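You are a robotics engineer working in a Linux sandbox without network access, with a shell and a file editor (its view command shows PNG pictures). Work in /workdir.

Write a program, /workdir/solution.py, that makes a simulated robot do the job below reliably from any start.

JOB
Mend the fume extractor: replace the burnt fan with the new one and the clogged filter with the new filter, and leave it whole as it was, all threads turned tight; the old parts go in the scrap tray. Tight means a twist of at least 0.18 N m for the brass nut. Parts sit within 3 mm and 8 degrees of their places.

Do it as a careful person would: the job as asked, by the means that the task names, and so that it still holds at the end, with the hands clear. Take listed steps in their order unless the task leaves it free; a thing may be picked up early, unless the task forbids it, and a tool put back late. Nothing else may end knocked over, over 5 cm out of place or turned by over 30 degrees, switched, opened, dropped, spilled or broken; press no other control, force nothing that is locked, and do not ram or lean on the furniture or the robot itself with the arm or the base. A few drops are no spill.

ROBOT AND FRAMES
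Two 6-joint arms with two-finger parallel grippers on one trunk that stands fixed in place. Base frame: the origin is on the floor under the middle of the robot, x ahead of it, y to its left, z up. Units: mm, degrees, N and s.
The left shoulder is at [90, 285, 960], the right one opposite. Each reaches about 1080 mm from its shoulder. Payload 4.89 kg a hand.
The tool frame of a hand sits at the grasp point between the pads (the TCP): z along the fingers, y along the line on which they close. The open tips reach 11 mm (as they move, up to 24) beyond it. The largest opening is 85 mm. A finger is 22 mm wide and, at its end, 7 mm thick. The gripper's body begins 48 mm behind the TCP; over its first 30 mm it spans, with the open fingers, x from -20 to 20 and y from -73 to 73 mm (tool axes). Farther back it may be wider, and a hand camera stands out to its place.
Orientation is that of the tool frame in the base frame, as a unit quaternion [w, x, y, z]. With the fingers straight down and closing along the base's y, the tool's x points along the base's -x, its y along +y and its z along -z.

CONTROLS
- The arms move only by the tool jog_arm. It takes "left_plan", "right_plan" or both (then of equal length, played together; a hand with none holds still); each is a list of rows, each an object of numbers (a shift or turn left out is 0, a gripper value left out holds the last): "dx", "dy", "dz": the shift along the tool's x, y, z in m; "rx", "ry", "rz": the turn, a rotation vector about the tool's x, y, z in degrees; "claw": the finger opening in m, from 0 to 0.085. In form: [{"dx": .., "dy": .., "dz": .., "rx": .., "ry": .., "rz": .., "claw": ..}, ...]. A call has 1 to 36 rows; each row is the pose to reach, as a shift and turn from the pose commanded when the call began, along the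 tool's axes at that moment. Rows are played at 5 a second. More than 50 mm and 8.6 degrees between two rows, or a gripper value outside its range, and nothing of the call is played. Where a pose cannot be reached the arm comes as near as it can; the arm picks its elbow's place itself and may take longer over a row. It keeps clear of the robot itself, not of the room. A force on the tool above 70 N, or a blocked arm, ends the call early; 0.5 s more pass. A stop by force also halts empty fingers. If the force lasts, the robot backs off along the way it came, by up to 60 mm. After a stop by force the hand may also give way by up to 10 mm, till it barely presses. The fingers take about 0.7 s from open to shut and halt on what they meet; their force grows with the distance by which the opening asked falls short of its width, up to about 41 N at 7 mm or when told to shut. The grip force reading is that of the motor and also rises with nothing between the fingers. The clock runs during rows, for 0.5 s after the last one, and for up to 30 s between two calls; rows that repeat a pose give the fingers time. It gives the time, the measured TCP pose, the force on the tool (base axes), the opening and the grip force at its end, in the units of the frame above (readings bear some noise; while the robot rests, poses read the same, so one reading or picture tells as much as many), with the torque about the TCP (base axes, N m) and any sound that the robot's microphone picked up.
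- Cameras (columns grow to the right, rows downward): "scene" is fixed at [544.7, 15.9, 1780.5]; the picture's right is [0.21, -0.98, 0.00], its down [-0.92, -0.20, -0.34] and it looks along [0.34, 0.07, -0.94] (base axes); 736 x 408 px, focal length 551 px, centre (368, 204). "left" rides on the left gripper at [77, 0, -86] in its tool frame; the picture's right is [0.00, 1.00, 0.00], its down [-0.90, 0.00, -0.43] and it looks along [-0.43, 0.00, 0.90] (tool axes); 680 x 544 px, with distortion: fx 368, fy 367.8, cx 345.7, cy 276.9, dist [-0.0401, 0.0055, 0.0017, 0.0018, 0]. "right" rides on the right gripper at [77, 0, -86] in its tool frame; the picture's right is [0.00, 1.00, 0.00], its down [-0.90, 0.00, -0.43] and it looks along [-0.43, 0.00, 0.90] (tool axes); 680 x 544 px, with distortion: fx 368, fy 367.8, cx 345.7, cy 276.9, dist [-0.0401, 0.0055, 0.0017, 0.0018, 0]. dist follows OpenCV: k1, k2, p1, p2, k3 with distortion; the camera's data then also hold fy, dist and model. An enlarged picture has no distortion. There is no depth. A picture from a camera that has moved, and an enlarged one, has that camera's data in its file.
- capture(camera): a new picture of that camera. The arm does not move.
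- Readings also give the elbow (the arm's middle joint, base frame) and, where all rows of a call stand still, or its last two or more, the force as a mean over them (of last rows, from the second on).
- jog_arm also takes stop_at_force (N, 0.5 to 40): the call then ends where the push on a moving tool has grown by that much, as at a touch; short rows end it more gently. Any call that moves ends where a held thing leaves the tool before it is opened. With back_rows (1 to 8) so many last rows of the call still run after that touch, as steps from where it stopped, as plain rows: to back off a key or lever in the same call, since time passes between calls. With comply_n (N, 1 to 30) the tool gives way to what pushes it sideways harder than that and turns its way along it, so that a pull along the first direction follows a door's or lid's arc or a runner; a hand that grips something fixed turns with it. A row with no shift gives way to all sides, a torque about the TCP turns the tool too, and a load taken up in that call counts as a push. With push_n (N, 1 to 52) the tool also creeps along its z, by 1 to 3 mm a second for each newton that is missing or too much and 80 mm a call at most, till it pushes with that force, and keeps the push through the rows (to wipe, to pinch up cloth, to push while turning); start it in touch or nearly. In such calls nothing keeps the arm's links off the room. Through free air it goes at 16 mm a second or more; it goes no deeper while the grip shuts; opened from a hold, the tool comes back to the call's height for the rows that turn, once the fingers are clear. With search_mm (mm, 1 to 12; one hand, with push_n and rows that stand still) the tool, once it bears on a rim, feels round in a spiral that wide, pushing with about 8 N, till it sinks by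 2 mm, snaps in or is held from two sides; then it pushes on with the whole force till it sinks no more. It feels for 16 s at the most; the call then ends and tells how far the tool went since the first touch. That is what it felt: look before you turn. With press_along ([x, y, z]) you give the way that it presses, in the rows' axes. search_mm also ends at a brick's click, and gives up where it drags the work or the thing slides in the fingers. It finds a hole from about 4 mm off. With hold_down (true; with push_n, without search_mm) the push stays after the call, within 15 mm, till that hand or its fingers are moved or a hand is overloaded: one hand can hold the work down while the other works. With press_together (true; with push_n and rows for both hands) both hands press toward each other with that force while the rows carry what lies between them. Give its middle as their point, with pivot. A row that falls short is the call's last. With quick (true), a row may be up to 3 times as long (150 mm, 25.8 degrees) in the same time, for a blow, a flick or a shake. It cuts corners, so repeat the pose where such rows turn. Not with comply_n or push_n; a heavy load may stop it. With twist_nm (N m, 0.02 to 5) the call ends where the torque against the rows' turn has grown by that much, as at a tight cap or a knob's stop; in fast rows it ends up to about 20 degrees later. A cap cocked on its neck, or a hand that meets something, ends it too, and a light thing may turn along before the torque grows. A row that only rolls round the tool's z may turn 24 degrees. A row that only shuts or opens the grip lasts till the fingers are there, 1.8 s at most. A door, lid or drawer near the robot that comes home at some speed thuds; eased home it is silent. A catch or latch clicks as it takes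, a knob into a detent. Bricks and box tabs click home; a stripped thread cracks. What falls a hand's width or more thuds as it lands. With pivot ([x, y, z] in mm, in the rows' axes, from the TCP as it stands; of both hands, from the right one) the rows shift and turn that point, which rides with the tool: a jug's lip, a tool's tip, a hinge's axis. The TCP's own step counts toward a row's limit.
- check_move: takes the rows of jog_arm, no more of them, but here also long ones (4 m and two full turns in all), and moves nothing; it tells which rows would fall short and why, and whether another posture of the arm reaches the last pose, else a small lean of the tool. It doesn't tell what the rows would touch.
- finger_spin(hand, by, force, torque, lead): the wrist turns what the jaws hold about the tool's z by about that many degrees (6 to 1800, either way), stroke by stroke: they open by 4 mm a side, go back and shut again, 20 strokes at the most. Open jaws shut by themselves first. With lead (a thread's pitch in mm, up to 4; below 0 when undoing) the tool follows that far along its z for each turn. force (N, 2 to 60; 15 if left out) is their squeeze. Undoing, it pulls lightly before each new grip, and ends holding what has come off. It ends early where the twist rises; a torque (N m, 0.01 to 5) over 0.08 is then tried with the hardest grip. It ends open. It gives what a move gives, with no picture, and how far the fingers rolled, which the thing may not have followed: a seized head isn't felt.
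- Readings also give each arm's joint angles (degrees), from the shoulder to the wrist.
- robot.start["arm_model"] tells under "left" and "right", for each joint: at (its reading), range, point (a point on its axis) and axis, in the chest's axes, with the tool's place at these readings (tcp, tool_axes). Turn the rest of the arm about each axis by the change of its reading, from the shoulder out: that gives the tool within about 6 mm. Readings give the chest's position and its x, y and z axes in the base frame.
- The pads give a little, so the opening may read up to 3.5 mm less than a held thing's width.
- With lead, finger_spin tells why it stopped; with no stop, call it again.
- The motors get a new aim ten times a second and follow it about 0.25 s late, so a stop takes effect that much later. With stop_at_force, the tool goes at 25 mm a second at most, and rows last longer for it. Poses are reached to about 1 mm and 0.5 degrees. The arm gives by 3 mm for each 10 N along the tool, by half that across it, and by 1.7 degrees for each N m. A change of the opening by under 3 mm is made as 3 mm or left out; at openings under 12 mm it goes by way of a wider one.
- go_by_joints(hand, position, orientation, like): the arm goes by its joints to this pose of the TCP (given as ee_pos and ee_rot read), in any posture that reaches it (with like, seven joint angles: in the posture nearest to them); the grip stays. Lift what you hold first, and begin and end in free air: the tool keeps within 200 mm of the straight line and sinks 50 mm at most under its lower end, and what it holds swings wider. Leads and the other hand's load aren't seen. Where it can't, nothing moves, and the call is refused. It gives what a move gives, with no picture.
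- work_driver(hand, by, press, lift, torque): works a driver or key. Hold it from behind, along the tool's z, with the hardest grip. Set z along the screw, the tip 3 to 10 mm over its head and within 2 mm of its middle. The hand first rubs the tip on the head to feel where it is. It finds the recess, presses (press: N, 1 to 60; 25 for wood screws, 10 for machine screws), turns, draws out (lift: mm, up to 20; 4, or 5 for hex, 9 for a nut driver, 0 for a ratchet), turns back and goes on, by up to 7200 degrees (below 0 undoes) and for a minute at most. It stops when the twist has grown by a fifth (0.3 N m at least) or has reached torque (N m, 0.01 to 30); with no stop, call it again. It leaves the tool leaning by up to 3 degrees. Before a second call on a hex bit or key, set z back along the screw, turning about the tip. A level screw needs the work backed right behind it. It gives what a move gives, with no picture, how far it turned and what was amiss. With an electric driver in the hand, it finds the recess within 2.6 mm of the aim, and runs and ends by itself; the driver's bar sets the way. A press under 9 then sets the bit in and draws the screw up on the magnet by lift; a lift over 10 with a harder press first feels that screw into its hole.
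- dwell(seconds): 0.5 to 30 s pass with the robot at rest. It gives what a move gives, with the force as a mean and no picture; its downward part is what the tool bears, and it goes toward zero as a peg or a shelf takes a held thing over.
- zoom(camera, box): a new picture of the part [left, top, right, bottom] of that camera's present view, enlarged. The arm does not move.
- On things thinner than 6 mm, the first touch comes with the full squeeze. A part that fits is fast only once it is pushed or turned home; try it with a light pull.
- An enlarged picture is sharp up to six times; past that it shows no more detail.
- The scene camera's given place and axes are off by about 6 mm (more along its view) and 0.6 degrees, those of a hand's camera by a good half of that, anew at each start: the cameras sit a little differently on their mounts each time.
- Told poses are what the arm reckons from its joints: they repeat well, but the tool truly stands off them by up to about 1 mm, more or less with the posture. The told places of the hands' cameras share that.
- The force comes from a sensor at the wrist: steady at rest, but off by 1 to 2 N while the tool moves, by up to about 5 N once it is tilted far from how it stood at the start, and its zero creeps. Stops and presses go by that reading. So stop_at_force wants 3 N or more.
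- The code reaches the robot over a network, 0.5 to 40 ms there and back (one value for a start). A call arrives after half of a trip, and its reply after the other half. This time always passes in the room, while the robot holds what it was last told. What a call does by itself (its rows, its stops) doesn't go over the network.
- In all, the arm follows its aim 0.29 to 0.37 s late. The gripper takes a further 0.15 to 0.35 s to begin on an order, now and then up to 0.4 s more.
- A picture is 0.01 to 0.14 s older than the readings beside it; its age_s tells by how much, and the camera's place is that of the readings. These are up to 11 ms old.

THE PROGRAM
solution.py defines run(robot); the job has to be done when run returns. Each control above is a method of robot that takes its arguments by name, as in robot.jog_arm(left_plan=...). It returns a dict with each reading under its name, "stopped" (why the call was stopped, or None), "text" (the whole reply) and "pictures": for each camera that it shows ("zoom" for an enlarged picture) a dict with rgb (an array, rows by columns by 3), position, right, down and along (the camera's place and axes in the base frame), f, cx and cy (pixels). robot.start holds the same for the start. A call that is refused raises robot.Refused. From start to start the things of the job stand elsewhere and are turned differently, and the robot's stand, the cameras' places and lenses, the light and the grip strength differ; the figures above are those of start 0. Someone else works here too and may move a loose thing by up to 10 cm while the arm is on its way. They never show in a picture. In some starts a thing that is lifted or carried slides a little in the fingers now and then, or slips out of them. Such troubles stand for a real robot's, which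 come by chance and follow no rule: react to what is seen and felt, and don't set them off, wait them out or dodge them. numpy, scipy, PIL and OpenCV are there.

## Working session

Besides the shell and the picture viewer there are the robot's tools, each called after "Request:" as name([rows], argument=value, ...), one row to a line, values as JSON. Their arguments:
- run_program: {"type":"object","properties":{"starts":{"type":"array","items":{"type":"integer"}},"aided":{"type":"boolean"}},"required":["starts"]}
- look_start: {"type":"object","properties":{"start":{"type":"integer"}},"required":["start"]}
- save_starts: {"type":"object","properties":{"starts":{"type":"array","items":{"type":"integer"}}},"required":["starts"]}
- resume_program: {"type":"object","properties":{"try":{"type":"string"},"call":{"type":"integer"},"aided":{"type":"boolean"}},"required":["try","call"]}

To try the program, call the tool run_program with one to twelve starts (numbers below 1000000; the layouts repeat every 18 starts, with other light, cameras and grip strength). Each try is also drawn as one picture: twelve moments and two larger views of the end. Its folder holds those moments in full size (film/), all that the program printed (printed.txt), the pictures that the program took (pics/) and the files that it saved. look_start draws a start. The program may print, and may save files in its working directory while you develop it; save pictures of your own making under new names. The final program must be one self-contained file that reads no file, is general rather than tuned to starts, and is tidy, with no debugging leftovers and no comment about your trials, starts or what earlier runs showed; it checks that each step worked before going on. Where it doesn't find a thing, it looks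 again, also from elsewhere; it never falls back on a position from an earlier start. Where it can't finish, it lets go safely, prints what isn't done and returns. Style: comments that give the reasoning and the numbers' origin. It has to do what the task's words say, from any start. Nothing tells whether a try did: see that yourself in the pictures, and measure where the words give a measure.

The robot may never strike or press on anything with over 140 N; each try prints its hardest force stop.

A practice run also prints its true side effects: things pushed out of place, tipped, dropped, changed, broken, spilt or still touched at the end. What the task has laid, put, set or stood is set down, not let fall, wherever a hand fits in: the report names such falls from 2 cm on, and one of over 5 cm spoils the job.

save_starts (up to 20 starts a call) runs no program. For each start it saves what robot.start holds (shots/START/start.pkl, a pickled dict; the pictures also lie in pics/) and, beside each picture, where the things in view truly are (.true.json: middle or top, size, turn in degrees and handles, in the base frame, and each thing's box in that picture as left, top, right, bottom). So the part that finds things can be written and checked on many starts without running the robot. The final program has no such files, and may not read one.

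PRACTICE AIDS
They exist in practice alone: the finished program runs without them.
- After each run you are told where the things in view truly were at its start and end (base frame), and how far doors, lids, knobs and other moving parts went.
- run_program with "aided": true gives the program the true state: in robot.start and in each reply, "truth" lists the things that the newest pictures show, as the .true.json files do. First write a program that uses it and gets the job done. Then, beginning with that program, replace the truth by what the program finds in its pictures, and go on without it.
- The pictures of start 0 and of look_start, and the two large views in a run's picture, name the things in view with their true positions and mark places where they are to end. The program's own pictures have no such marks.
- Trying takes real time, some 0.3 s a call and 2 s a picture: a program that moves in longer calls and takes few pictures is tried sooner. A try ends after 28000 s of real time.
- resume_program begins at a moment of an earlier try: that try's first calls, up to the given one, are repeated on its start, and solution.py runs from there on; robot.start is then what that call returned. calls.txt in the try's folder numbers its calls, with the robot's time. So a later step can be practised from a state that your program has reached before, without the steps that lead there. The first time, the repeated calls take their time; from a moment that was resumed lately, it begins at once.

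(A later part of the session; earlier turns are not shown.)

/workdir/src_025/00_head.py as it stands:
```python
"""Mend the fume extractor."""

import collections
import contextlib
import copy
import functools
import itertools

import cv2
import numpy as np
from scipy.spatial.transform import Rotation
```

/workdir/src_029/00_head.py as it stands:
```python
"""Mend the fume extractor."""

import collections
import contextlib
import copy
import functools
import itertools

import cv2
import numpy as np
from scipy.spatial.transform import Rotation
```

```bash
cd /workdir && cat src/00_head.py src/50_bench.py
```

```text
"""Mend the fume extractor.

The extractor is a case with two studs. On it lie a fan, a duct, a filter and a grille,
held down by two brass nuts. The program unscrews the nuts, takes the stack apart, sets
the burnt fan and the clogged filter into the scrap tray, builds the stack up again with
the new parts and turns the nuts tight.

The parts have only a millimetre of play on their studs, while the cameras' told places
are off by several. So each hand's camera is first calibrated on the extractor itself, and
all places are then measured by fitting models of the parts' edges to its pictures.
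Each part is looked at just before it is gripped, in the fingers, and after it is let go.
What has been moved or has slipped out is looked for, and the step is done again.

Units are mm, degrees, N and N m; places are in the robot's base frame unless said otherwise.
"""

import collections
import contextlib
import copy
import functools
import itertools

import cv2
import numpy as np
from scipy.spatial.transform import Rotation
# ----------------------------------------------------------------------------
# The bench: where things are, how the hands get about, and how they look.
# ----------------------------------------------------------------------------

class Thing:
    """A thing of the job. Its pose rides with what it rests on: a hand, the case or nothing."""

    def __init__(self, name, shape, seat=None):
        self.name, self.shape = name, shape
        self.seat = None if seat is None else pose(seat)    # its place in the case's frame
        self.parent = self.local = None
        self.lost = True
        self.fell = False

    @property
    def T(self):
        return self.local if self.parent is None else self.parent.T @ self.local

    @T.setter
    def T(self, T):
        self.local = T if self.parent is None else inv(self.parent.T) @ T
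        self.lost = False

    def rest_on(self, parent):
        T, self.parent = self.T, parent
        self.T = T


FIRST_GUESS = np.array([750.0, 0, 760])     # a bench top in front of the robot; only to aim the first look
NUDGE = 12.0                                # mm; if the case seems to have moved more, it is looked for afresh
CELL = 4.0                                  # mm, of the map of the mat


class Bench:
    def __init__(self, robot):
        self.robot = robot
        self.arms = [Arm(robot, side) for side in ("left", "right")]
        self.active = None
        # Seats: the case's top is 18 mm over its middle, and the parts stack up from there.
        self.case = Thing("case", case_shape())
        self.old_fan = Thing("burnt fan", fan_shape("brown", "brown"), 28 * Z)
        self.new_fan = Thing("new fan", fan_shape("blue", "black"), 28 * Z)
        self.duct = Thing("duct", plate_shape(14, "yellow", bore=43.7), 45 * Z)
        self.old_filter = Thing("clogged filter", plate_shape(16, "tan"), 60 * Z)
        self.new_filter = Thing("new filter", plate_shape(16, "white"), 60 * Z)
        self.grille = Thing("grille", plate_shape(10, "teal"), 73 * Z)
        self.nuts = [Thing(name, NutShape(), (x, 0, 85.5))
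                     for name, x in (("first nut", STUD_SPAN), ("second nut", -STUD_SPAN))]
        self.tray = Thing("scrap tray", tray_shape())
        self.stack = [self.old_fan, self.duct, self.old_filter, self.grille] + self.nuts
        for thing in self.stack:
            thing.parent, thing.local = self.case, thing.seat
        self.things = [self.case, self.tray, self.new_filter, self.new_fan] + self.stack
        self.floor = FIRST_GUESS[2]     # the mat's height
        self.mat = self.mat_corner = None
        self.surveyed = False

    def known(self, *but):
        return [t for t in self.things if not (t in but or t.lost or t.parent is self.case and self.case.lost)]

    def carrier(self):
        """The arm that holds something, if any."""
        return next((arm for arm in self.arms if arm.held), None)

    # --- Getting about ---

    def gaps(self, points, *but):
        """The least distance of points from each solid that comes near them."""
        gaps = [99.0]
        for thing in self.known(*but):
            local = apply(inv(thing.T), points)
            local = local[norm(local, axis=1) < thing.shape.reach + LINK_RADIUS + 20]
            if len(local):
                gaps += thing.shape.gaps(local)
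        return np.array(gaps)

    def headroom(self, points):
        """The least height of points over things that are not of the job. Close by the mat
        these stand up to 40 mm high, like batteries, farther off up to 90 mm, like a bottle."""
        inside = np.zeros(len(points)) if self.mat is None else self.inside_mat(points)
        return (points[:, 2] - self.floor - np.select([inside > 0, inside > -45], [28, 40], 90)).min()

    def elbow_room(self, arm, poses):
        """How near the forearm comes to anything at these tool poses; a leaning hand brings it low."""
        points = np.vstack([arm.links(T) for T in poses])
        return min(self.gaps(points, arm.held).min(), self.headroom(points)) - LINK_RADIUS

    def clearance(self, arm, poses, opening=None):
        """How near an arm and its load come to anything at these poses."""
        points = np.vstack([hand_points(round(width)) for width in (arm.opening, opening) if width is not None])
        if arm.held:
            half = arm.held.shape.half
            points = np.vstack([points, apply(arm.held.local, box_points(-half, half, 6))])
        cloud = np.vstack([apply(T, points) for T in poses])
        return min(self.gaps(cloud, arm.held).min(), self.headroom(cloud), self.elbow_room(arm, poses))

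    def use(self, arm):
        """One hand works at a time; the other waits out of its way."""
        if self.active not in (None, arm):
            self.withdraw(self.active)
        self.active = arm

    def withdraw(self, arm):
        home = pointing_down(arm.base + (420, np.sign(arm.base[1]) * 40, 140))
        self.travel(arm, home)
        self.active = None

    def travel(self, arm, target, opening=None):
        """Go up, across and down, as low as clears all things by 12 mm: what slips out then falls least."""
        ends = [arm.aim, target]
        short = distance(*ends) < 25 and norm(turn_of(inv(arm.aim) @ target)) < 20
        needed = min(12, self.clearance(arm, ends, opening) - 1) if short else 12
        low = min(T[2, 3] for T in ends)
        for level in np.arange(low, low + 260, 6):
            A, B = (arm.eased(at_height(T, level)) if T[2, 3] < level else T for T in ends)
            if self.clearance(arm, [A] + arm.between(A, B, 20), opening) >= needed:
                break
        step = 25 if arm.held else 40
        if A is not ends[0]:
            arm.go(A, step=step)
        arm.go(B, step=step, opening=opening)
        if B is not target and not arm.go(target, guard=10):
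            arm.go(B)
            raise Setback("something was in the hand's way")

    def carry_low(self, arm, target):
        """Travel to a low target, coming down as soon as the rest of the way is free."""
        way = [at_height(T, target[2, 3] + 12) for T in arm.between(arm.aim, target, 15)]
        blocked = [k for k, T in enumerate(way) if self.clearance(arm, [T]) < 12]
        if blocked and distance(way[blocked[-1]], target) > 50:
            self.travel(arm, way[min(blocked[-1] + 1, len(way) - 1)])
        self.travel(arm, target)

    # --- Looking ---

    def viewpoints(self, arm, point, away, tilts=(0, 12, 24)):
        """The tool poses in reach and above all things from which a hand sees point."""
        leans = [tilt * np.array([np.cos(a), np.sin(a), 0]) for tilt in tilts
                 for a in np.radians(range(0, 360, 45) if tilt else [0])]
        poses = [arm.viewpoint(point, pose(turn=lean) @ pointing_down((0, 0, 0), yaw), away)
                 for lean in leans for yaw in range(-180, 180, 20)]
        poses = [T for T in poses if arm.reaches(T, 15) and abs(arm.posture(T).roll) < 150]
        return [T for T in poses if self.headroom(apply(T, hand_points(85)[::3])) > 20]

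    def look_at(self, point, away, unlike=()):
        """A picture of point from the handiest side that differs from the earlier views unlike."""
        def cost(choice):
            arm, T = choice
            sight = (T @ arm.mount)[:3, 3] - point
            likeness = sum(max(0, 35 - angle(sight, view.T[:3, 3] - point)) for view in unlike)
            return (angle(T[:3, 2], -Z) + 0.08 * abs(arm.posture(T).roll - arm.posture(arm.aim).roll)
                    + 15 * (arm is not self.active) + 2 * likeness)

        # A loaded hand is not sent away; it does the looking itself.
        arms = [self.carrier()] if self.carrier() else self.arms
        choices = [(arm, T) for arm in arms for T in self.viewpoints(arm, point, away)]
        for arm, T in sorted(choices, key=cost):
            if self.gaps(apply(T, hand_points(85)), arm.held).min() > (50 if arm.held else 20):
                self.use(arm)
                self.travel(arm, T, opening=None if arm.held else 85)
                return arm.look().covering([apply(arm.held.T, arm.held.shape.corners)] if arm.held else [])
        return None

    def overview(self):
        """A picture from the fixed camera, with the hands out of its way."""
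        for arm in self.arms:
            if not self.carrier():
                self.withdraw(arm)
        picture = self.robot.capture(camera="scene")["pictures"]["scene"]
        return View(picture, camera_pose(picture), np.eye(4))

    def clear_view(self, thing, T, view):
        return view.past(thing.shape, T, [(t.shape, t.T) for t in self.known(thing, self.tray)])

    def track(self, thing, view, ways=LEVEL):
        """Is the thing still about where it was? If so, its pose is brought up to date."""
        if thing is self.case and self.track_by_top(view):
            return True
        view = self.clear_view(thing, thing.T, view)
        fit = search(thing.shape, scattered(thing.T, 3, 2.5, ways), [view], ways)
        if good(fit) and thing.seat is not None and thing.parent is None:
            # A loose part may have tipped; then a free fit matches clearly more.
            free = search(thing.shape, scattered(fit.T, 2, 6), [view])
            if free.count > 1.2 * fit.count and angle(free.T[:3, 2], fit.T[:3, 2]) > 3 + thing.shape.slight_tilt:
                return False
        # Few edges are enough to bear out a place that is expected anyway.
        there = good(fit) or fit.share > 0.7 and fit.count > 24 and distance(fit.T, thing.T) < 1.5
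        there = there and (thing is not self.case or distance(fit.T, thing.T) < NUDGE)
        if there:
            thing.T = thing.shape.alike(fit.T, thing.T)
        return there

    def track_by_top(self, view):
        """From close by a plate hides most of the case. So the case is taken to have moved
        with the plate, and the play of the holes is then taken out by what edges of it show."""
        case, plate, arm = self.case, self.top_plate(), self.carrier()
        if plate is None or arm and arm.held.shape.two_faced:       # a held plate hides it in turn
            return False
        fit = search(plate.shape, scattered(plate.T, 3, 2.5, LEVEL), [self.clear_view(plate, plate.T, view)], LEVEL)
        if not good(fit) or distance(fit.T, plate.T) > NUDGE:
            return False
        T = plate.shape.alike(fit.T, plate.T) @ inv(plate.local)
        fit = refine(case.shape, T, [self.clear_view(case, T, view)], LEVEL)
        case.T = fit.T if fit.share > 0.55 else T
        return True

    def tray_in_place(self, view):
        """From close by too little of the tray shows to measure it. But its colour
        must show in the place where it was, and not in a band round that."""
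        tray = self.tray
        view = view.covering([apply(t.T, t.shape.corners) for t in self.known(tray) if distance(t.T, tray.T) < 150])
        half = tray.shape.half * (1, 1, 0)
        spots = box_points(-half - (30, 30, 0), half + (30, 30, 0), 3) + tray.shape.half * Z
        uv = view.project(apply(tray.T, spots))
        red = pick_pixels(view.colour(tray.shape.colour), uv)
        inside = view.shows(uv) & (box_distance(spots[:, :2], -half[:2], half[:2]) < -5)
        outside = view.covering([apply(tray.T, 1.05 * tray.shape.corners)]).shows(uv)
        return red[inside].sum() > 0.3 * inside.sum() and red[outside].sum() < 0.1 * inside.sum()

    def resting(self, shape, tilt, doubt, rises):
        """Poses of a shape at about a tilt, its underside at any of these heights over the mat."""
        rng = np.random.default_rng(0)
        poses = [pose(turn=rng.normal(tilt, doubt) * X) @ pose(turn=rng.choice([0, 90]) * Z) for _ in range(200)]
        return np.array([at_height(T, self.floor - shape.underside(T) + rng.choice(rises)) for T in poses])

    def spot(self, thing, view, near, radius, tumbled):
        """Likely fits of a thing in one picture: lying on the mat, or tumbled anywhere."""
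        shape = thing.shape
        # What is known to be something else is left out. A tumbled thing may lie on
        # another, so then only those of its own colour are.
        others = [t for t in self.known(thing) if not tumbled or t.shape.colour == shape.colour and t is not self.case]
        bare = view.covering([apply(t.T, t.shape.corners) for t in others])
        if tumbled:
            # It may lean, or lie on the mat, the table, the tray's floor, the case or its plates.
            kinds = [(self.resting(shape, 0, 25, range(-12, 100)), FREE), (self.resting(shape, 60, 20, [0]), FREE)]
            kinds += [(self.resting(shape, tilt, 3, [0, 0, 0, -12, 4, 36, 70, 96]), FREE) for tilt in shape.rests]
        else:
            kinds = [(self.resting(shape, 0, 0, [0]), UPRIGHT)]
            kinds += [(self.resting(shape, 0, 14, [-6]), FREE)] * (thing.seat is not None)
        fits = []
        for poses, ways in kinds:
            seeds = colour_seeds(shape, bare, poses, near, radius + 60 * tumbled, 12000)
            seeds = seeds[self.inside_mat(seeds[:, :3, 3]) > -70]
            if len(seeds):
                fits.append(search(shape, seeds, [view], ways))
        return [fit for fit in fits if fit.share > 0.5 and fit.count > 35 and fit.colour > 0.4
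                and -25 < fit.T[2, 3] - self.floor < 150 and not self.taken(thing, fit.T)]

    def confirm(self, thing, rough):
        """Measure a thing near a rough pose from two sides. Tells whether it is there."""
        shape, views = thing.shape, []
        for _ in range(2):
            view = self.look_at(rough[:3, 3], 150 + shape.reach, unlike=views)
            if view is None:
                return False
            views.append(self.clear_view(thing, rough, view))
        starts = [np.concatenate([scattered(rough, 3, 5), scattered(rough, 12, 10, count=3000)])]
        if thing.seat is None:      # the case and the tray can only stand on the mat
            starts = [np.array([at_height(levelled(T), self.floor + shape.half[2]) for T in starts[0]])]
        elif self.surveyed and len(shape.rests) > 1:
            # From afar a nut or a fan looks much the same whichever way up it has fallen.
            rises = shape.underside(rough) - self.floor + np.arange(-10, 11)
            starts += [colour_seeds(shape, views[0], self.resting(shape, tilt, 3, rises), rough[:3, 3], 0)
                       for tilt in shape.rests]
        fits = [search(shape, seeds, views, LEVEL if thing.seat is None else FREE) for seeds in starts if len(seeds)]
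        if shape.round:     # the same head, with the hub on its other side
            fits += [refine(shape, fit.T @ pose(5.1 * Z, 180 * X), views) for fit in fits if fit.share > 0.5]
        fits = [fit for fit in fits if good(fit) and self.possible(thing, fit)]
        if not fits:
            return False
        fit = max(fits, key=lambda fit: fit.count * fit.strength)
        # What lies nearly square does lie square, unless the edges clearly say otherwise.
        askew = wrap(tilt_of(fit.T), 90)
        if 0.1 < abs(askew) < 15:
            square = nudged(fit.T, np.append(np.zeros(3), askew * unit(np.cross(fit.T[:3, 2], Z))))
            square = refine(shape, square, views, UPRIGHT)
            fit = square if square.count > (0.7 if abs(askew) < shape.slight_tilt else 0.92) * fit.count else fit
        # A nut is too small to show its height well; nearly on the mat is on it.
        above = shape.underside(fit.T) - self.floor
        if shape.round and abs(above) < 2.5:
            fit = fit._replace(T=shifted(fit.T, -above * Z))
        thing.T = shape.alike(fit.T, np.eye(4) if thing.local is None else levelled(thing.T))
        return True

    def possible(self, thing, fit):
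        """A thing cannot be sunk into the mat or, beside it, into the table 12 mm lower.
        Beside it, too, the table's wooden edge can pass for brass unless many edges must match."""
        beside = self.inside_mat(fit.T[None, :3, 3])[0] < thing.shape.half[0]
        return (thing.shape.underside(fit.T) > self.floor - 12 * beside - 3 and not self.taken(thing, fit.T)
                and not (beside and fit.count * fit.strength < 58))

    def taken(self, thing, T):
        """Is another part of its kind known to be at T?"""
        return any(distance(T, t.T) < 10 for t in self.known(thing) if t.shape.size[0] == thing.shape.size[0])

    def lookouts(self, near):
        """Ever wider looks for something that should be near a point: (view, radius to search)."""
        seen = []
        for _ in range(3):
            seen.append(self.look_at(near, 300, unlike=[view for view in seen if view]))
            yield seen[-1], 200
        yield self.overview(), 600
        for dx, dy in itertools.product((-80, 100), (0, 200, -200, 400, -400)):
            yield self.look_at(np.append(FIRST_GUESS[:2] + (dx, dy), self.floor), 340), 900

    def hunt(self, thing, near=None, first=()):
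        """Find a thing that is not where it was, or not yet known; first are pictures at hand."""
        if thing is self.case and self.top()[0] is not thing.shape:
            return self.find_extractor(thing.T[:3, 3], 2, self.lookouts(thing.T[:3, 3]))
        near = np.append((thing.T[:3, 3] if near is None else near)[:2], self.floor)
        if thing.local is not None:
            thing.rest_on(None)
        thing.lost = True

        def found(fits):
            best = sorted(fits, key=merit, reverse=True)[:2]
            return any(self.confirm(thing, fit.T) for fit in best)

        if found([fit for view in first for fit in self.spot(thing, view, near, 600, False)]):
            return
        for view, radius in self.lookouts(near):
            for tumbled in (False, True)[:1 + (thing.seat is not None)]:
                if view and found(self.spot(thing, view, near, radius, tumbled)):
                    return
        raise GiveUp(f"the {thing.name} is nowhere to be seen")

    def review(self):
        """Check that each loose thing still lies where it did; one picture serves for several."""
        view = None
        for thing in sorted(self.known(), key=lambda thing: thing.T[1, 3]):
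            above = thing.T[:3, 3] + np.outer(range(0, 40, 4), Z)
            covered = thing.seat is not None and self.gaps(above, thing).min() < 0
            if thing.parent in (None, self.tray) and not covered and not (view and self.track(thing, view)):
                view = self.look_at(thing.T[:3, 3], 220 + thing.shape.reach)
                if not (view and self.track(thing, view)):
                    # It may be hidden by something that fell. That matters only when its turn comes.
                    with contextlib.suppress(GiveUp):
                        self.hunt(thing)
                    thing.lost = False

    def top_plate(self):
        plates = [thing for thing in self.things if thing.parent is self.case and thing.shape.two_faced]
        return max(plates, key=lambda thing: thing.seat[2, 3], default=None)

    def top(self):
        """What shows best of the extractor, its topmost plate or else the case, and its place in the case."""
        plate = self.top_plate()
        if plate is None:
            return self.case.shape, np.eye(4)
        nuts = [(nut.shape, (nut.local - plate.seat)[:3, 3]) for nut in self.nuts if nut.parent is self.case]
        return top_shape(plate.shape, nuts), plate.seat

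    def find_extractor(self, near, doubt, looks):
        """Find the case by what is on top of it; its height is near's within doubt mm."""
        shape, seat = self.top()

        def spot(view, near, radius):
            rests = np.array([pose((0, 0, near[2] + dz)) for dz in np.linspace(-doubt, doubt, 9)])
            seeds = colour_seeds(shape, view, rests, near, radius, 20000) if view else []
            return search(shape, seeds, [view], UPRIGHT) if len(seeds) else NO_FIT

        near = near + seat[:3, 3]
        for view, radius in looks:
            far = spot(view, near, radius)
            if far.share > 0.4 and abs(far.T[2, 3] - near[2]) < 2 * doubt + 10:
                close = spot(self.look_at(far.T[:3, 3], 270), far.T[:3, 3], 100)
                if good(close):
                    T = levelled(close.T) @ inv(seat)
                    if self.case.local is not None:
                        T = at_height(shape.alike(T, self.case.T), self.case.T[2, 3])
                    self.case.T = T
                    return
        raise GiveUp("the extractor is nowhere to be seen")

    # --- The first survey ---

    def survey(self):
        """Find the extractor, calibrate both hands' cameras on it, then find the rest."""
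        guess = FIRST_GUESS + self.case.shape.half[2] * Z
        self.find_extractor(guess, 40, itertools.chain([(self.overview(), 600)], self.lookouts(guess)))
        for thing in self.stack:
            thing.lost = False
        first, second = sorted(self.arms, key=lambda arm: arm is not self.active)
        self.case.T = self.calibrate(first)
        self.floor = self.case.T[2, 3] - self.case.shape.half[2]
        middle, along = np.append(self.case.T[:2, 3], self.floor), self.case.T[:3, 0]
        along = along * np.sign(along @ (first.base - second.base))
        views = [self.look_at(middle + offset * along, 320) for offset in (0, 170, 300)]
        second.move_frame(self.case.T[:3, 3] - self.calibrate(second)[:3, 3])
        views += [self.look_at(middle - offset * along, 320) for offset in (50, 260)]
        views = [view for view in views if view]
        self.map_mat(views)
        for thing in (self.tray, self.new_filter, self.new_fan):
            self.hunt(thing, middle, views)
        self.map_mat(views)
        self.surveyed = True

    def calibrate(self, arm):
        """Look at the extractor out of six unlike attitudes. Returns the case's pose by this arm."""
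        self.use(arm)
        choices = [T for T in self.viewpoints(arm, self.grille.T[:3, 3], 185)
                   if self.gaps(apply(T, hand_points(85))).min() > 25]
        top, seat = self.top()
        parts = [(top, seat), (self.case.shape, np.eye(4))]
        chosen, sightings = [], []
        for _ in range(3):
            for _ in range(6):
                chosen.append(max(choices, key=lambda T: min(
                    [norm(T[:3, :3] - C[:3, :3]) + 1.5 * norm(T[:3, 2] - C[:3, 2]) for C in chosen]
                    or [arm.posture(T).roll])))
            for T in sorted(chosen[-6:], key=lambda T: arm.posture(T).roll):
                self.travel(arm, T, opening=85)
                view = arm.look()
                fit = search(top, scattered(self.grille.T, 5, 2, UPRIGHT, 3000), [view], UPRIGHT)
                if good(fit):
                    case = top.alike(fit.T, self.grille.T) @ inv(seat)
                    beside = view.past(self.case.shape, case, [(t.shape, case @ t.seat) for t in self.stack])
                    sightings.append(([view, beside], case))
            if len(sightings) >= 5:
                mount, T, share = solve_mount(arm.mount, parts, sightings)
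                if share > 0.6:
                    arm.mount = mount
                    return T
        raise GiveUp(f"the {arm.side} camera's pictures of the extractor do not agree")

    def map_mat(self, views):
        """How far each place round the case lies inside the grey mat."""
        steps = np.arange(-130, 131) * CELL
        self.mat_corner = self.case.T[:2, 3] + steps[0]
        grid = np.stack(np.meshgrid(steps, steps, [0], indexing="ij"), -1)[:, :, 0]
        grid += np.append(self.case.T[:2, 3], self.floor)
        votes = np.zeros(grid.shape[:2])
        for view in views:
            view = view.covering([apply(t.T, 1.05 * t.shape.corners) for t in self.known()])
            uv = view.project(grid)
            seen = view.shows(uv) & (norm(grid - view.T[:3, 3], axis=-1) < 600)
            votes += seen * (2 * pick_pixels(view.colour("grey"), uv) - 1)
        mat = votes > 0
        for thing in self.known():
            half = thing.shape.half[:2]
            mat |= (votes == 0) & (box_distance(apply(inv(levelled(thing.T)), grid)[..., :2], -half, half) < 40)
        # Closing takes out the lettering and shadows, opening the links to other grey things.
        mat = cv2.morphologyEx(mat.astype(np.uint8), cv2.MORPH_CLOSE, np.ones((3, 3)))
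        mat = cv2.morphologyEx(mat, cv2.MORPH_OPEN, np.ones((13, 13)))
        labels = cv2.connectedComponents(mat, connectivity=4)[1]
        mat *= labels == labels[130, 130]
        self.mat = CELL * (cv2.distanceTransform(mat, cv2.DIST_L2, 5) - cv2.distanceTransform(1 - mat, cv2.DIST_L2, 5))

    def inside_mat(self, points):
        """Negative outside it."""
        return pick_pixels(self.mat, ((points[..., :2] - self.mat_corner) / CELL)[..., ::-1])
```

```bash
cd /workdir && cat src/70_job.py
```

```text
# ----------------------------------------------------------------------------
# The job.
# ----------------------------------------------------------------------------

PITCH = 1.0                 # mm, of the M6 studs
TWISTS = 0.3, 0.25, 0.22    # N m, over the 0.18 asked; the lower ones are for pads that slip sooner
NUT_DOWN = 2.5              # mm over its seat; a picture tells a nut's height to about 1.5
GRAZING = 66                # degrees off a face's normal, from where its edges run together in a picture
IN_HAND = np.array([1, 0.3, 1, 0.1, 1, 0.1])    # flat pads leave two shifts and one turn open
UP_DOWN = np.array([0.1, 0.1, 1, 1e-3, 1e-3, 1e-3])


class Job:
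    def __init__(self, robot):
        self.bench = Bench(robot)
        self.planner = Planner(self.bench)

    # --- What holds ---

    def off_seat(self, thing):
        """How far a part is from its place on the case: sideways, upward, and in degrees."""
        T = thing.shape.alike(inv(self.bench.case.T @ thing.seat) @ thing.T, np.eye(4))
        return norm(T[:2, 3]), T[2, 3], tilt_of(T) if thing in self.bench.nuts else norm(turn_of(T))

    def seated(self, thing):
        """In its place; for a nut, on its stud as far as the thread's start, 6 mm over its seat."""
        aside, above, turned = self.off_seat(thing)
        return aside < 2.5 and -2.5 < above < (9 if thing in self.bench.nuts else 1.8) and turned < 5

    def on_a_stud(self, nut):
        x, y, z = (inv(self.bench.case.T) @ nut.T)[:3, 3]
        return np.hypot(abs(x) - STUD_SPAN, y) < 3 and 80 < z < 96 and tilt_of(nut.T) < 10

    def in_tray(self, thing):
        corners = apply(inv(self.bench.tray.T) @ thing.T, thing.shape.corners)
        return (np.abs(corners[:, :2]) < self.bench.tray.shape.half[:2]).all() and corners[:, 2].min() < -4

    def on_mat(self, thing):
        corners = apply(thing.T, thing.shape.corners)
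        return (abs(corners[:, 2].min() - self.bench.floor) < 3 and tilt_of(thing.T) < 5
                and self.bench.inside_mat(corners).min() > 0 and not self.in_tray(thing))

    # --- Looking before acting ---

    def miss(self, thing):
        thing.lost = True
        raise Setback(f"the {thing.name} is not where it was")

    def expect(self, thing, view, ways=LEVEL):
        if not (view and self.bench.track(thing, view, ways)):
            self.miss(thing)

    def check_place(self, thing, view):
        """Bring a lying thing's pose up to date, and first that of the case if it is on it."""
        if thing.parent is self.bench.case:
            self.expect(self.bench.case, view)
        if thing.parent is self.bench.case and thing in self.bench.nuts:
            x, _, z = thing.local[:3, 3]
            thing.local = pose((np.sign(x) * STUD_SPAN, 0, z))
            self.expect(thing, view, UP_DOWN)
        else:
            self.expect(thing, view)

    def check_from(self, arm, thing):
        """The same with a hand that is at the thing. Leaning far to its camera's side, a hand
        sees too little; then the fingers' opening has to tell."""
        if angle(thing.T[:3, 3] - (arm.T @ arm.mount)[:3, 3], -Z) < GRAZING:
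            self.check_place(thing, arm.look())

    def check_grip(self, arm, view):
        """Measure how the held thing sits in the fingers; it may have slid toward their tips.
        Tells whether it shows well enough for that."""
        thing = arm.held
        if angle(thing.local[:3, 2], arm.mount[:3, 3] - thing.local[:3, 3]) > GRAZING:
            return False
        # A nut is too small to show its distance, so it is taken to be where it was gripped, sideways.
        ways = np.array([0.08, 0.3, 1, 0.1, 0.2, 1e-3]) if thing.shape.round else IN_HAND
        seeds = np.concatenate([scattered(shifted(thing.local, slid * Z), 1.5, 2, ways, 200) for slid in (0, 4, 8, 12)])
        fit = search(thing.shape, seeds, [view.from_tool()], ways)
        if not good(fit):
            seeds = scattered(thing.local, thing.shape.reach / 4, 18, IN_HAND, 6000)
            fit = search(thing.shape, seeds, [view.from_tool()], IN_HAND)
        if good(fit):
            thing.local = thing.shape.alike(fit.T, thing.local)
        return good(fit)

    # --- Taking ---

    def pick(self, thing, goals):
        """Take a thing so that it can reach one of its goals."""
        bench = self.bench
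        for _ in range(3):
            plan = self.planner.best_grasp(thing, goals())
            if plan.arm is None:
                self.shove(thing)
                raise Setback(f"no grip on the {thing.name} was free")
            arm, before = plan.arm, thing.T
            bench.use(arm)
            up = way_out(thing.T @ plan.grasp)
            bench.travel(arm, arm.eased(shifted(thing.T @ plan.grasp, 38 * up)), plan.opening)
            self.check_from(arm, thing)
            if distance(before, thing.T) < 3:
                break
        self.straddle(arm, thing, plan.grasp, up)
        arm.grip(0)
        if not -4.5 < arm.opening - thing.shape.size[1] < 2.5:
            arm.grip(plan.opening + 4)
            thing.lost = True
            raise Setback(f"the fingers shut on something else than the {thing.name}")
        rise = self.planner.rise_to_clear(thing, thing.T) + 6 if thing.parent is bench.case else 15
        arm.hold(thing)
        self.lift(arm, rise)

    def shove(self, thing):
        """Push a thing away from what keeps the fingers from it."""
        _, arm, start, shift = self.planner.best_push(thing)
        if arm:
            self.bench.use(arm)
            self.bench.travel(arm, arm.eased(shifted(start, 45 * Z)), 0)
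            thing.lost = True
            if arm.go(arm.eased(start), step=5, guard=5):
                if not arm.go(arm.eased(shifted(start, shift)), step=5, guard=5):
                    arm.go(arm.eased(shifted(start, shift + Z)), step=5, guard=5)
                arm.go(shifted(arm.aim, -6 * unit(shift)), step=5)
            arm.go(arm.eased(shifted(arm.aim, 45 * Z)), step=10)

    def straddle(self, arm, thing, grasp, up):
        """Lower the open fingers round a thing, and look once more that it is still there."""
        for heights in ((28, 12, 6, 2), (2,)):
            aim = arm.creep(arm.eased(thing.T @ grasp), up, heights)
            if aim is None or not arm.go(aim, step=5, guard=5):
                thing.lost = True
                raise Setback(f"the fingers touched something beside the {thing.name}")
            self.check_from(arm, thing)
            if distance(arm.T, thing.T @ grasp) < 1.0:
                return

    def lift(self, arm, rise):
        """Straight up, and gently: the case weighs only about 6 N."""
        if not arm.go(arm.eased(shifted(arm.aim, rise * Z)), step=5, guard=6):
            raise Setback(f"the {arm.held.name} catches as it is lifted")
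        self.check_grip(arm, arm.look())

    def reach_for_nut(self, nut):
        """Set open fingers round a nut on its stud, their axis on the stud's."""
        bench = self.bench
        # The tips end 4 mm under the nut's middle: past the head, yet clear of the grille.
        position = nut.T[:3, 3] + (tip_of(26) - 4) * Z
        arm = min(bench.arms, key=lambda arm: max(arm.posture(pointing_down(position + 8 * Z)).stretch, 790)
                  + 3 * (arm is not bench.active))
        bench.use(arm)
        roll = arm.posture(arm.aim).roll
        yaw = arm.posture(pointing_down(position)).roll - np.clip(roll, -150, 150)
        # The hand rises with the nut, up to 4 mm in one go, and must stay in reach.
        tool = shifted(arm.eased(pointing_down(position + 4 * Z, yaw), spare=4), -4 * Z)
        tool = shifted(tool, (position - (tip_of(26) - 7) * Z - apply(tool, (tip_of(26) - 7) * Z)) * (1, 1, 0))
        grasp = inv(nut.T) @ tool
        if distance(arm.T, tool) > 10:
            bench.travel(arm, arm.eased(shifted(tool, 32 * Z)), 38)
            self.check_place(nut, arm.look())
            self.straddle(arm, nut, grasp, Z)
        else:
            arm.go(tool, opening=38)
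            self.check_place(nut, arm.look())
            aim = arm.creep(nut.T @ grasp, Z, (5, 2.5))
            if aim is None or not arm.go(aim, step=5, guard=5):
                raise Setback(f"the fingers touched something beside the {nut.name}")
        return arm

    def unscrew(self, nut):
        """Turn a nut till it comes off; a call of finger_spin makes two or three turns."""
        for _ in range(8):
            arm = self.reach_for_nut(nut)
            in_hand = inv(arm.T) @ nut.T
            text = arm.spin(by=-1800, force=30, lead=-PITCH)
            if "come off" in text and arm.opening > 20:
                arm.hold(nut)
                nut.local = in_hand
                arm.grip(0)
                return self.lift(arm, max(self.planner.rise_to_clear(nut, nut.T), 0) + 5)
            arm.grip(38)
            self.check_place(nut, arm.look())
        raise GiveUp(f"the {nut.name} does not come off")

    # --- Putting ---

    def put(self, arm, goals):
        """Bring the held thing to the best of the goals and let go of it there."""
        thing = arm.held
        _, goal, opening = self.planner.best_goal(arm, thing, inv(thing.local), goals)
        if goal is None:
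            raise Setback(f"the {thing.name} cannot be put anywhere as it is held")
        if goal.parent is self.bench.case:
            self.fit_on(arm, goal)
        else:
            self.set_down(arm, goal)
        self.release(arm, opening, goal.parent)
        if angle(arm.T[:3, 2], -Z) < 30:
            self.check_place(thing, arm.look())
        else:
            thing.lost = True
            self.find_lost()

    def release(self, arm, opening, parent=None):
        arm.let_go().rest_on(parent)
        arm.grip(opening)
        arm.go(arm.eased(shifted(arm.aim, 25 * way_out(arm.aim))), step=10)

    def set_down(self, arm, goal):
        """Lower the held thing till it bears on the mat or the tray's floor."""
        thing = arm.held
        self.bench.carry_low(arm, arm.eased(shifted(goal.T, 30 * Z) @ inv(thing.local)))
        view = arm.look()
        self.check_grip(arm, view)
        if goal.parent and not self.bench.tray_in_place(view):
            self.miss(goal.parent)
        tool = goal.T @ inv(thing.local)
        arm.go(shifted(tool, 26 * Z), step=10)
        # Whatever the picture said, the touch comes before the finger tips are 6 mm too deep.
        tips = apply(tool, hand_points(round(arm.opening)))[:, 2].min() - thing.shape.underside(goal.T)
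        touched = not arm.go(shifted(tool, -(6 + max(tips, 3)) * Z), step=4, guard=4)
        self.check_grip(arm, arm.look())
        if not touched or thing.T[2, 3] > goal.T[2, 3] + 5:
            arm.go(shifted(arm.aim, 25 * Z), step=10)
            raise Setback(f"the {thing.name} did not come to rest where it should")
        thing.T, thing.fell = shifted(goal.T, (thing.T - goal.T)[:3, 3] * (1, 1, 0)), False

    def fit_on(self, arm, goal):
        """Thread the held part onto its studs or pins; the holes leave about a millimetre.

        One picture shows both the part and the case, so the arm's own errors drop out."""
        thing, bench = arm.held, self.bench
        entry = self.planner.rise_to_clear(thing, goal.T)
        for attempt in range(7):
            bench.travel(arm, arm.eased(shifted(goal.T, (entry + 13) * Z) @ inv(thing.local)))
            view = arm.look()
            if not self.check_grip(arm, view):
                raise Setback(f"the {thing.name} does not show in the fingers")
            self.expect(bench.case, view)
            # After two misses, feel 0.8 mm round the measured place.
            aside = apply(pose(turn=144 * attempt * Z), 0.8 * X) * (attempt > 1)
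            aim = arm.creep(arm.eased(shifted(goal.T, entry * Z + aside) @ inv(thing.local)), Z, (9, 6, 3))
            if aim is not None:
                # A nut sinks only as far as the thread's start, 6 mm over its seat.
                depth = entry + (-3 if thing in bench.nuts else 3.5)
                arm.go(shifted(aim, -depth * Z), step=3, guard=9)
                view = arm.look()
                measured = self.check_grip(arm, view)
                bench.track(bench.case, view)
                if measured and self.seated(thing):
                    return
            self.lift(arm, max(self.planner.rise_to_clear(thing, thing.T), 0) + 6)
        raise Setback(f"the {thing.name} does not go on")

    def tighten(self, nut):
        """Run a nut down and turn it tight. It is tight when it is down and a fresh grip
        meets the full twist again at once: within 15 degrees, the thread's last 0.1 N m."""
        twists, was_stiff = list(TWISTS), False
        for _ in range(12):
            arm = self.reach_for_nut(nut)
            # Pads that slip on a seated nut walk the case, so they turn little more than is left.
            before = self.off_seat(nut)[1]
            by = float(np.clip(360 * before / PITCH + 180, 360, 1800))
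            stiff = "torque asked" in arm.spin(by=by, force=15, lead=PITCH, torque=twists[0])
            rolled = abs(arm.reply["fingers rolled"])
            arm.grip(38)
            self.check_place(nut, arm.look())
            above = self.off_seat(nut)[1]
            if stiff and was_stiff and rolled < 15:
                if above < NUT_DOWN:
                    return
                self.unscrew(nut)
                raise Setback(f"the {nut.name} went stiff before it was down")
            if not stiff and above < NUT_DOWN and before - above < 0.3 * PITCH * rolled / 360:
                twists = twists[1:] or twists
            was_stiff = stiff
        raise GiveUp(f"the {nut.name} does not come tight")

    # --- Mending mishaps ---

    def on_studs(self, thing):
        return self.off_seat(thing)[0] < 4 and self.planner.rise_to_clear(thing, thing.T) > 1

    def unload(self, arm):
        """Set down what the hand holds by feel alone: back on the studs if it is on them,
        else on the mat, or failing that where it was taken from."""
        bench, thing = self.bench, arm.held
        opening = round(thing.shape.size[1]) + 10
        if not self.on_studs(thing):
            goal = self.planner.best_goal(arm, thing, inv(thing.local), self.planner.mat_places(thing))[1]
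            bench.travel(arm, arm.eased(shifted(goal.T @ inv(thing.local) if goal else arm.took_at, 50 * Z)))
        arm.go(at_height(arm.aim, bench.floor + 12), step=4, guard=4)
        self.release(arm, opening)
        thing.lost = True

    def find_lost(self):
        bench = self.bench
        for thing in bench.things:
            if thing.lost:
                bench.hunt(thing)
                if thing.seat is not None and (self.seated(thing) or thing in bench.nuts and self.on_a_stud(thing)):
                    thing.rest_on(bench.case)

    def recover(self, again):
        """After a setback: empty the hand and find what is missing. When it comes again,
        something else may have been moved into the way, so all things are looked at."""
        bench, arm = self.bench, self.bench.active
        if arm and arm.held:
            if not self.on_studs(arm.held) and (bench.case.lost or bench.tray.lost):
                self.find_lost()
                if not again:
                    return      # only the goal had moved; the load is carried on to it
            self.unload(arm)
        elif arm:
            if arm.opening < 15:
                arm.grip(20)
            arm.go(arm.eased(shifted(arm.aim, 25 * way_out(arm.aim))), step=10)
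        if bench.surveyed:
            self.find_lost()
            if again:
                bench.review()

    def insist(self, step):
        """Do a step, and after each setback mend what went wrong and do it again."""
        self.planner.mishaps.clear()
        for attempt in range(12):
            try:
                if attempt:
                    self.recover(again=attempt > 1)
                return step()
            except (Setback, self.bench.robot.Refused) as setback:
                print(f"Trying again: {setback}.")
                self.planner.mishaps += [(arm, arm.aim) for arm in self.bench.arms if arm is self.bench.active]
        raise GiveUp("it went wrong twelve times")

    def abandon(self):
        """Leave the work with empty hands, as far as the arms still obey."""
        bench = self.bench
        with contextlib.suppress(Setback, bench.robot.Refused):
            if bench.carrier():
                self.unload(bench.carrier())
            self.clear_hands()

    # --- The steps. Each can be repeated, and does only what is still to do. ---

    def bring(self, thing, goals):
        """Carry a thing to one of its goals, or to the mat where one grip cannot do it."""
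        def either():
            return goals(thing) + self.planner.mat_places(thing, cost=30)

        if not self.bench.carrier():
            if thing in self.bench.nuts and self.on_a_stud(thing):
                self.unscrew(thing)
            else:
                self.pick(thing, either)
        self.put(self.bench.carrier(), either())

    def move_until(self, done, thing, goals):
        for _ in range(4):
            if done(thing):
                return
            self.bring(thing, goals)
        raise Setback(f"the {thing.name} is not there yet")

    def park(self, thing):
        self.move_until(self.on_mat, thing, self.planner.mat_places)

    def scrap(self, thing):
        """A part that fell into the tray is set down properly, if the fingers can get round it."""
        places = self.planner.tray_places
        if thing.fell and self.in_tray(thing) and self.planner.best_grasp(thing, places(thing)).arm:
            self.bring(thing, places)
        self.move_until(self.in_tray, thing, places)

    def fit(self, thing):
        self.move_until(self.seated, thing, self.planner.seats)

    def screw_on(self, nut):
        self.fit(nut)
        self.tighten(nut)

    def check_scrap(self):
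        """Someone may have moved the tray or what is in it since."""
        bench = self.bench
        for thing in (bench.old_filter, bench.old_fan):
            self.scrap(thing)
        view = bench.look_at(bench.tray.T[:3, 3], 280)
        for thing in (bench.tray, bench.old_filter, bench.old_fan):
            self.expect(thing, view)
            if thing is not bench.tray and not self.in_tray(thing):
                raise Setback(f"the {thing.name} is out of the tray")

    def clear_hands(self):
        for arm in self.bench.arms:
            self.bench.withdraw(arm)

    def steps(self):
        """Take the stack apart from the top, and build it up again as the poster shows it."""
        bench = self.bench
        first, second = bench.nuts
        moves = [("take off", self.park, first), ("take off", self.park, second),
                 ("take off", self.park, bench.grille), ("scrap", self.scrap, bench.old_filter),
                 ("take off", self.park, bench.duct), ("scrap", self.scrap, bench.old_fan),
                 ("put on", self.fit, bench.new_fan), ("put on", self.fit, bench.duct),
                 ("put on", self.fit, bench.new_filter), ("put on", self.fit, bench.grille),
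                 ("screw on", self.screw_on, first), ("screw on", self.screw_on, second)]
        return [("find the parts", bench.survey),
                *((f"{verb} the {thing.name}", functools.partial(move, thing)) for verb, move, thing in moves),
                ("check the scrap tray", self.check_scrap), ("clear the hands", self.clear_hands)]


def run(robot):
    job = Job(robot)
    steps = job.steps()
    for k, (_, step) in enumerate(steps):
        try:
            job.insist(step)
        except GiveUp as reason:
            job.abandon()
            print(f"Stopped, since {reason}. Not done: {', '.join(name for name, _ in steps[k:])}.")
            return
    print("The extractor is mended.")
```

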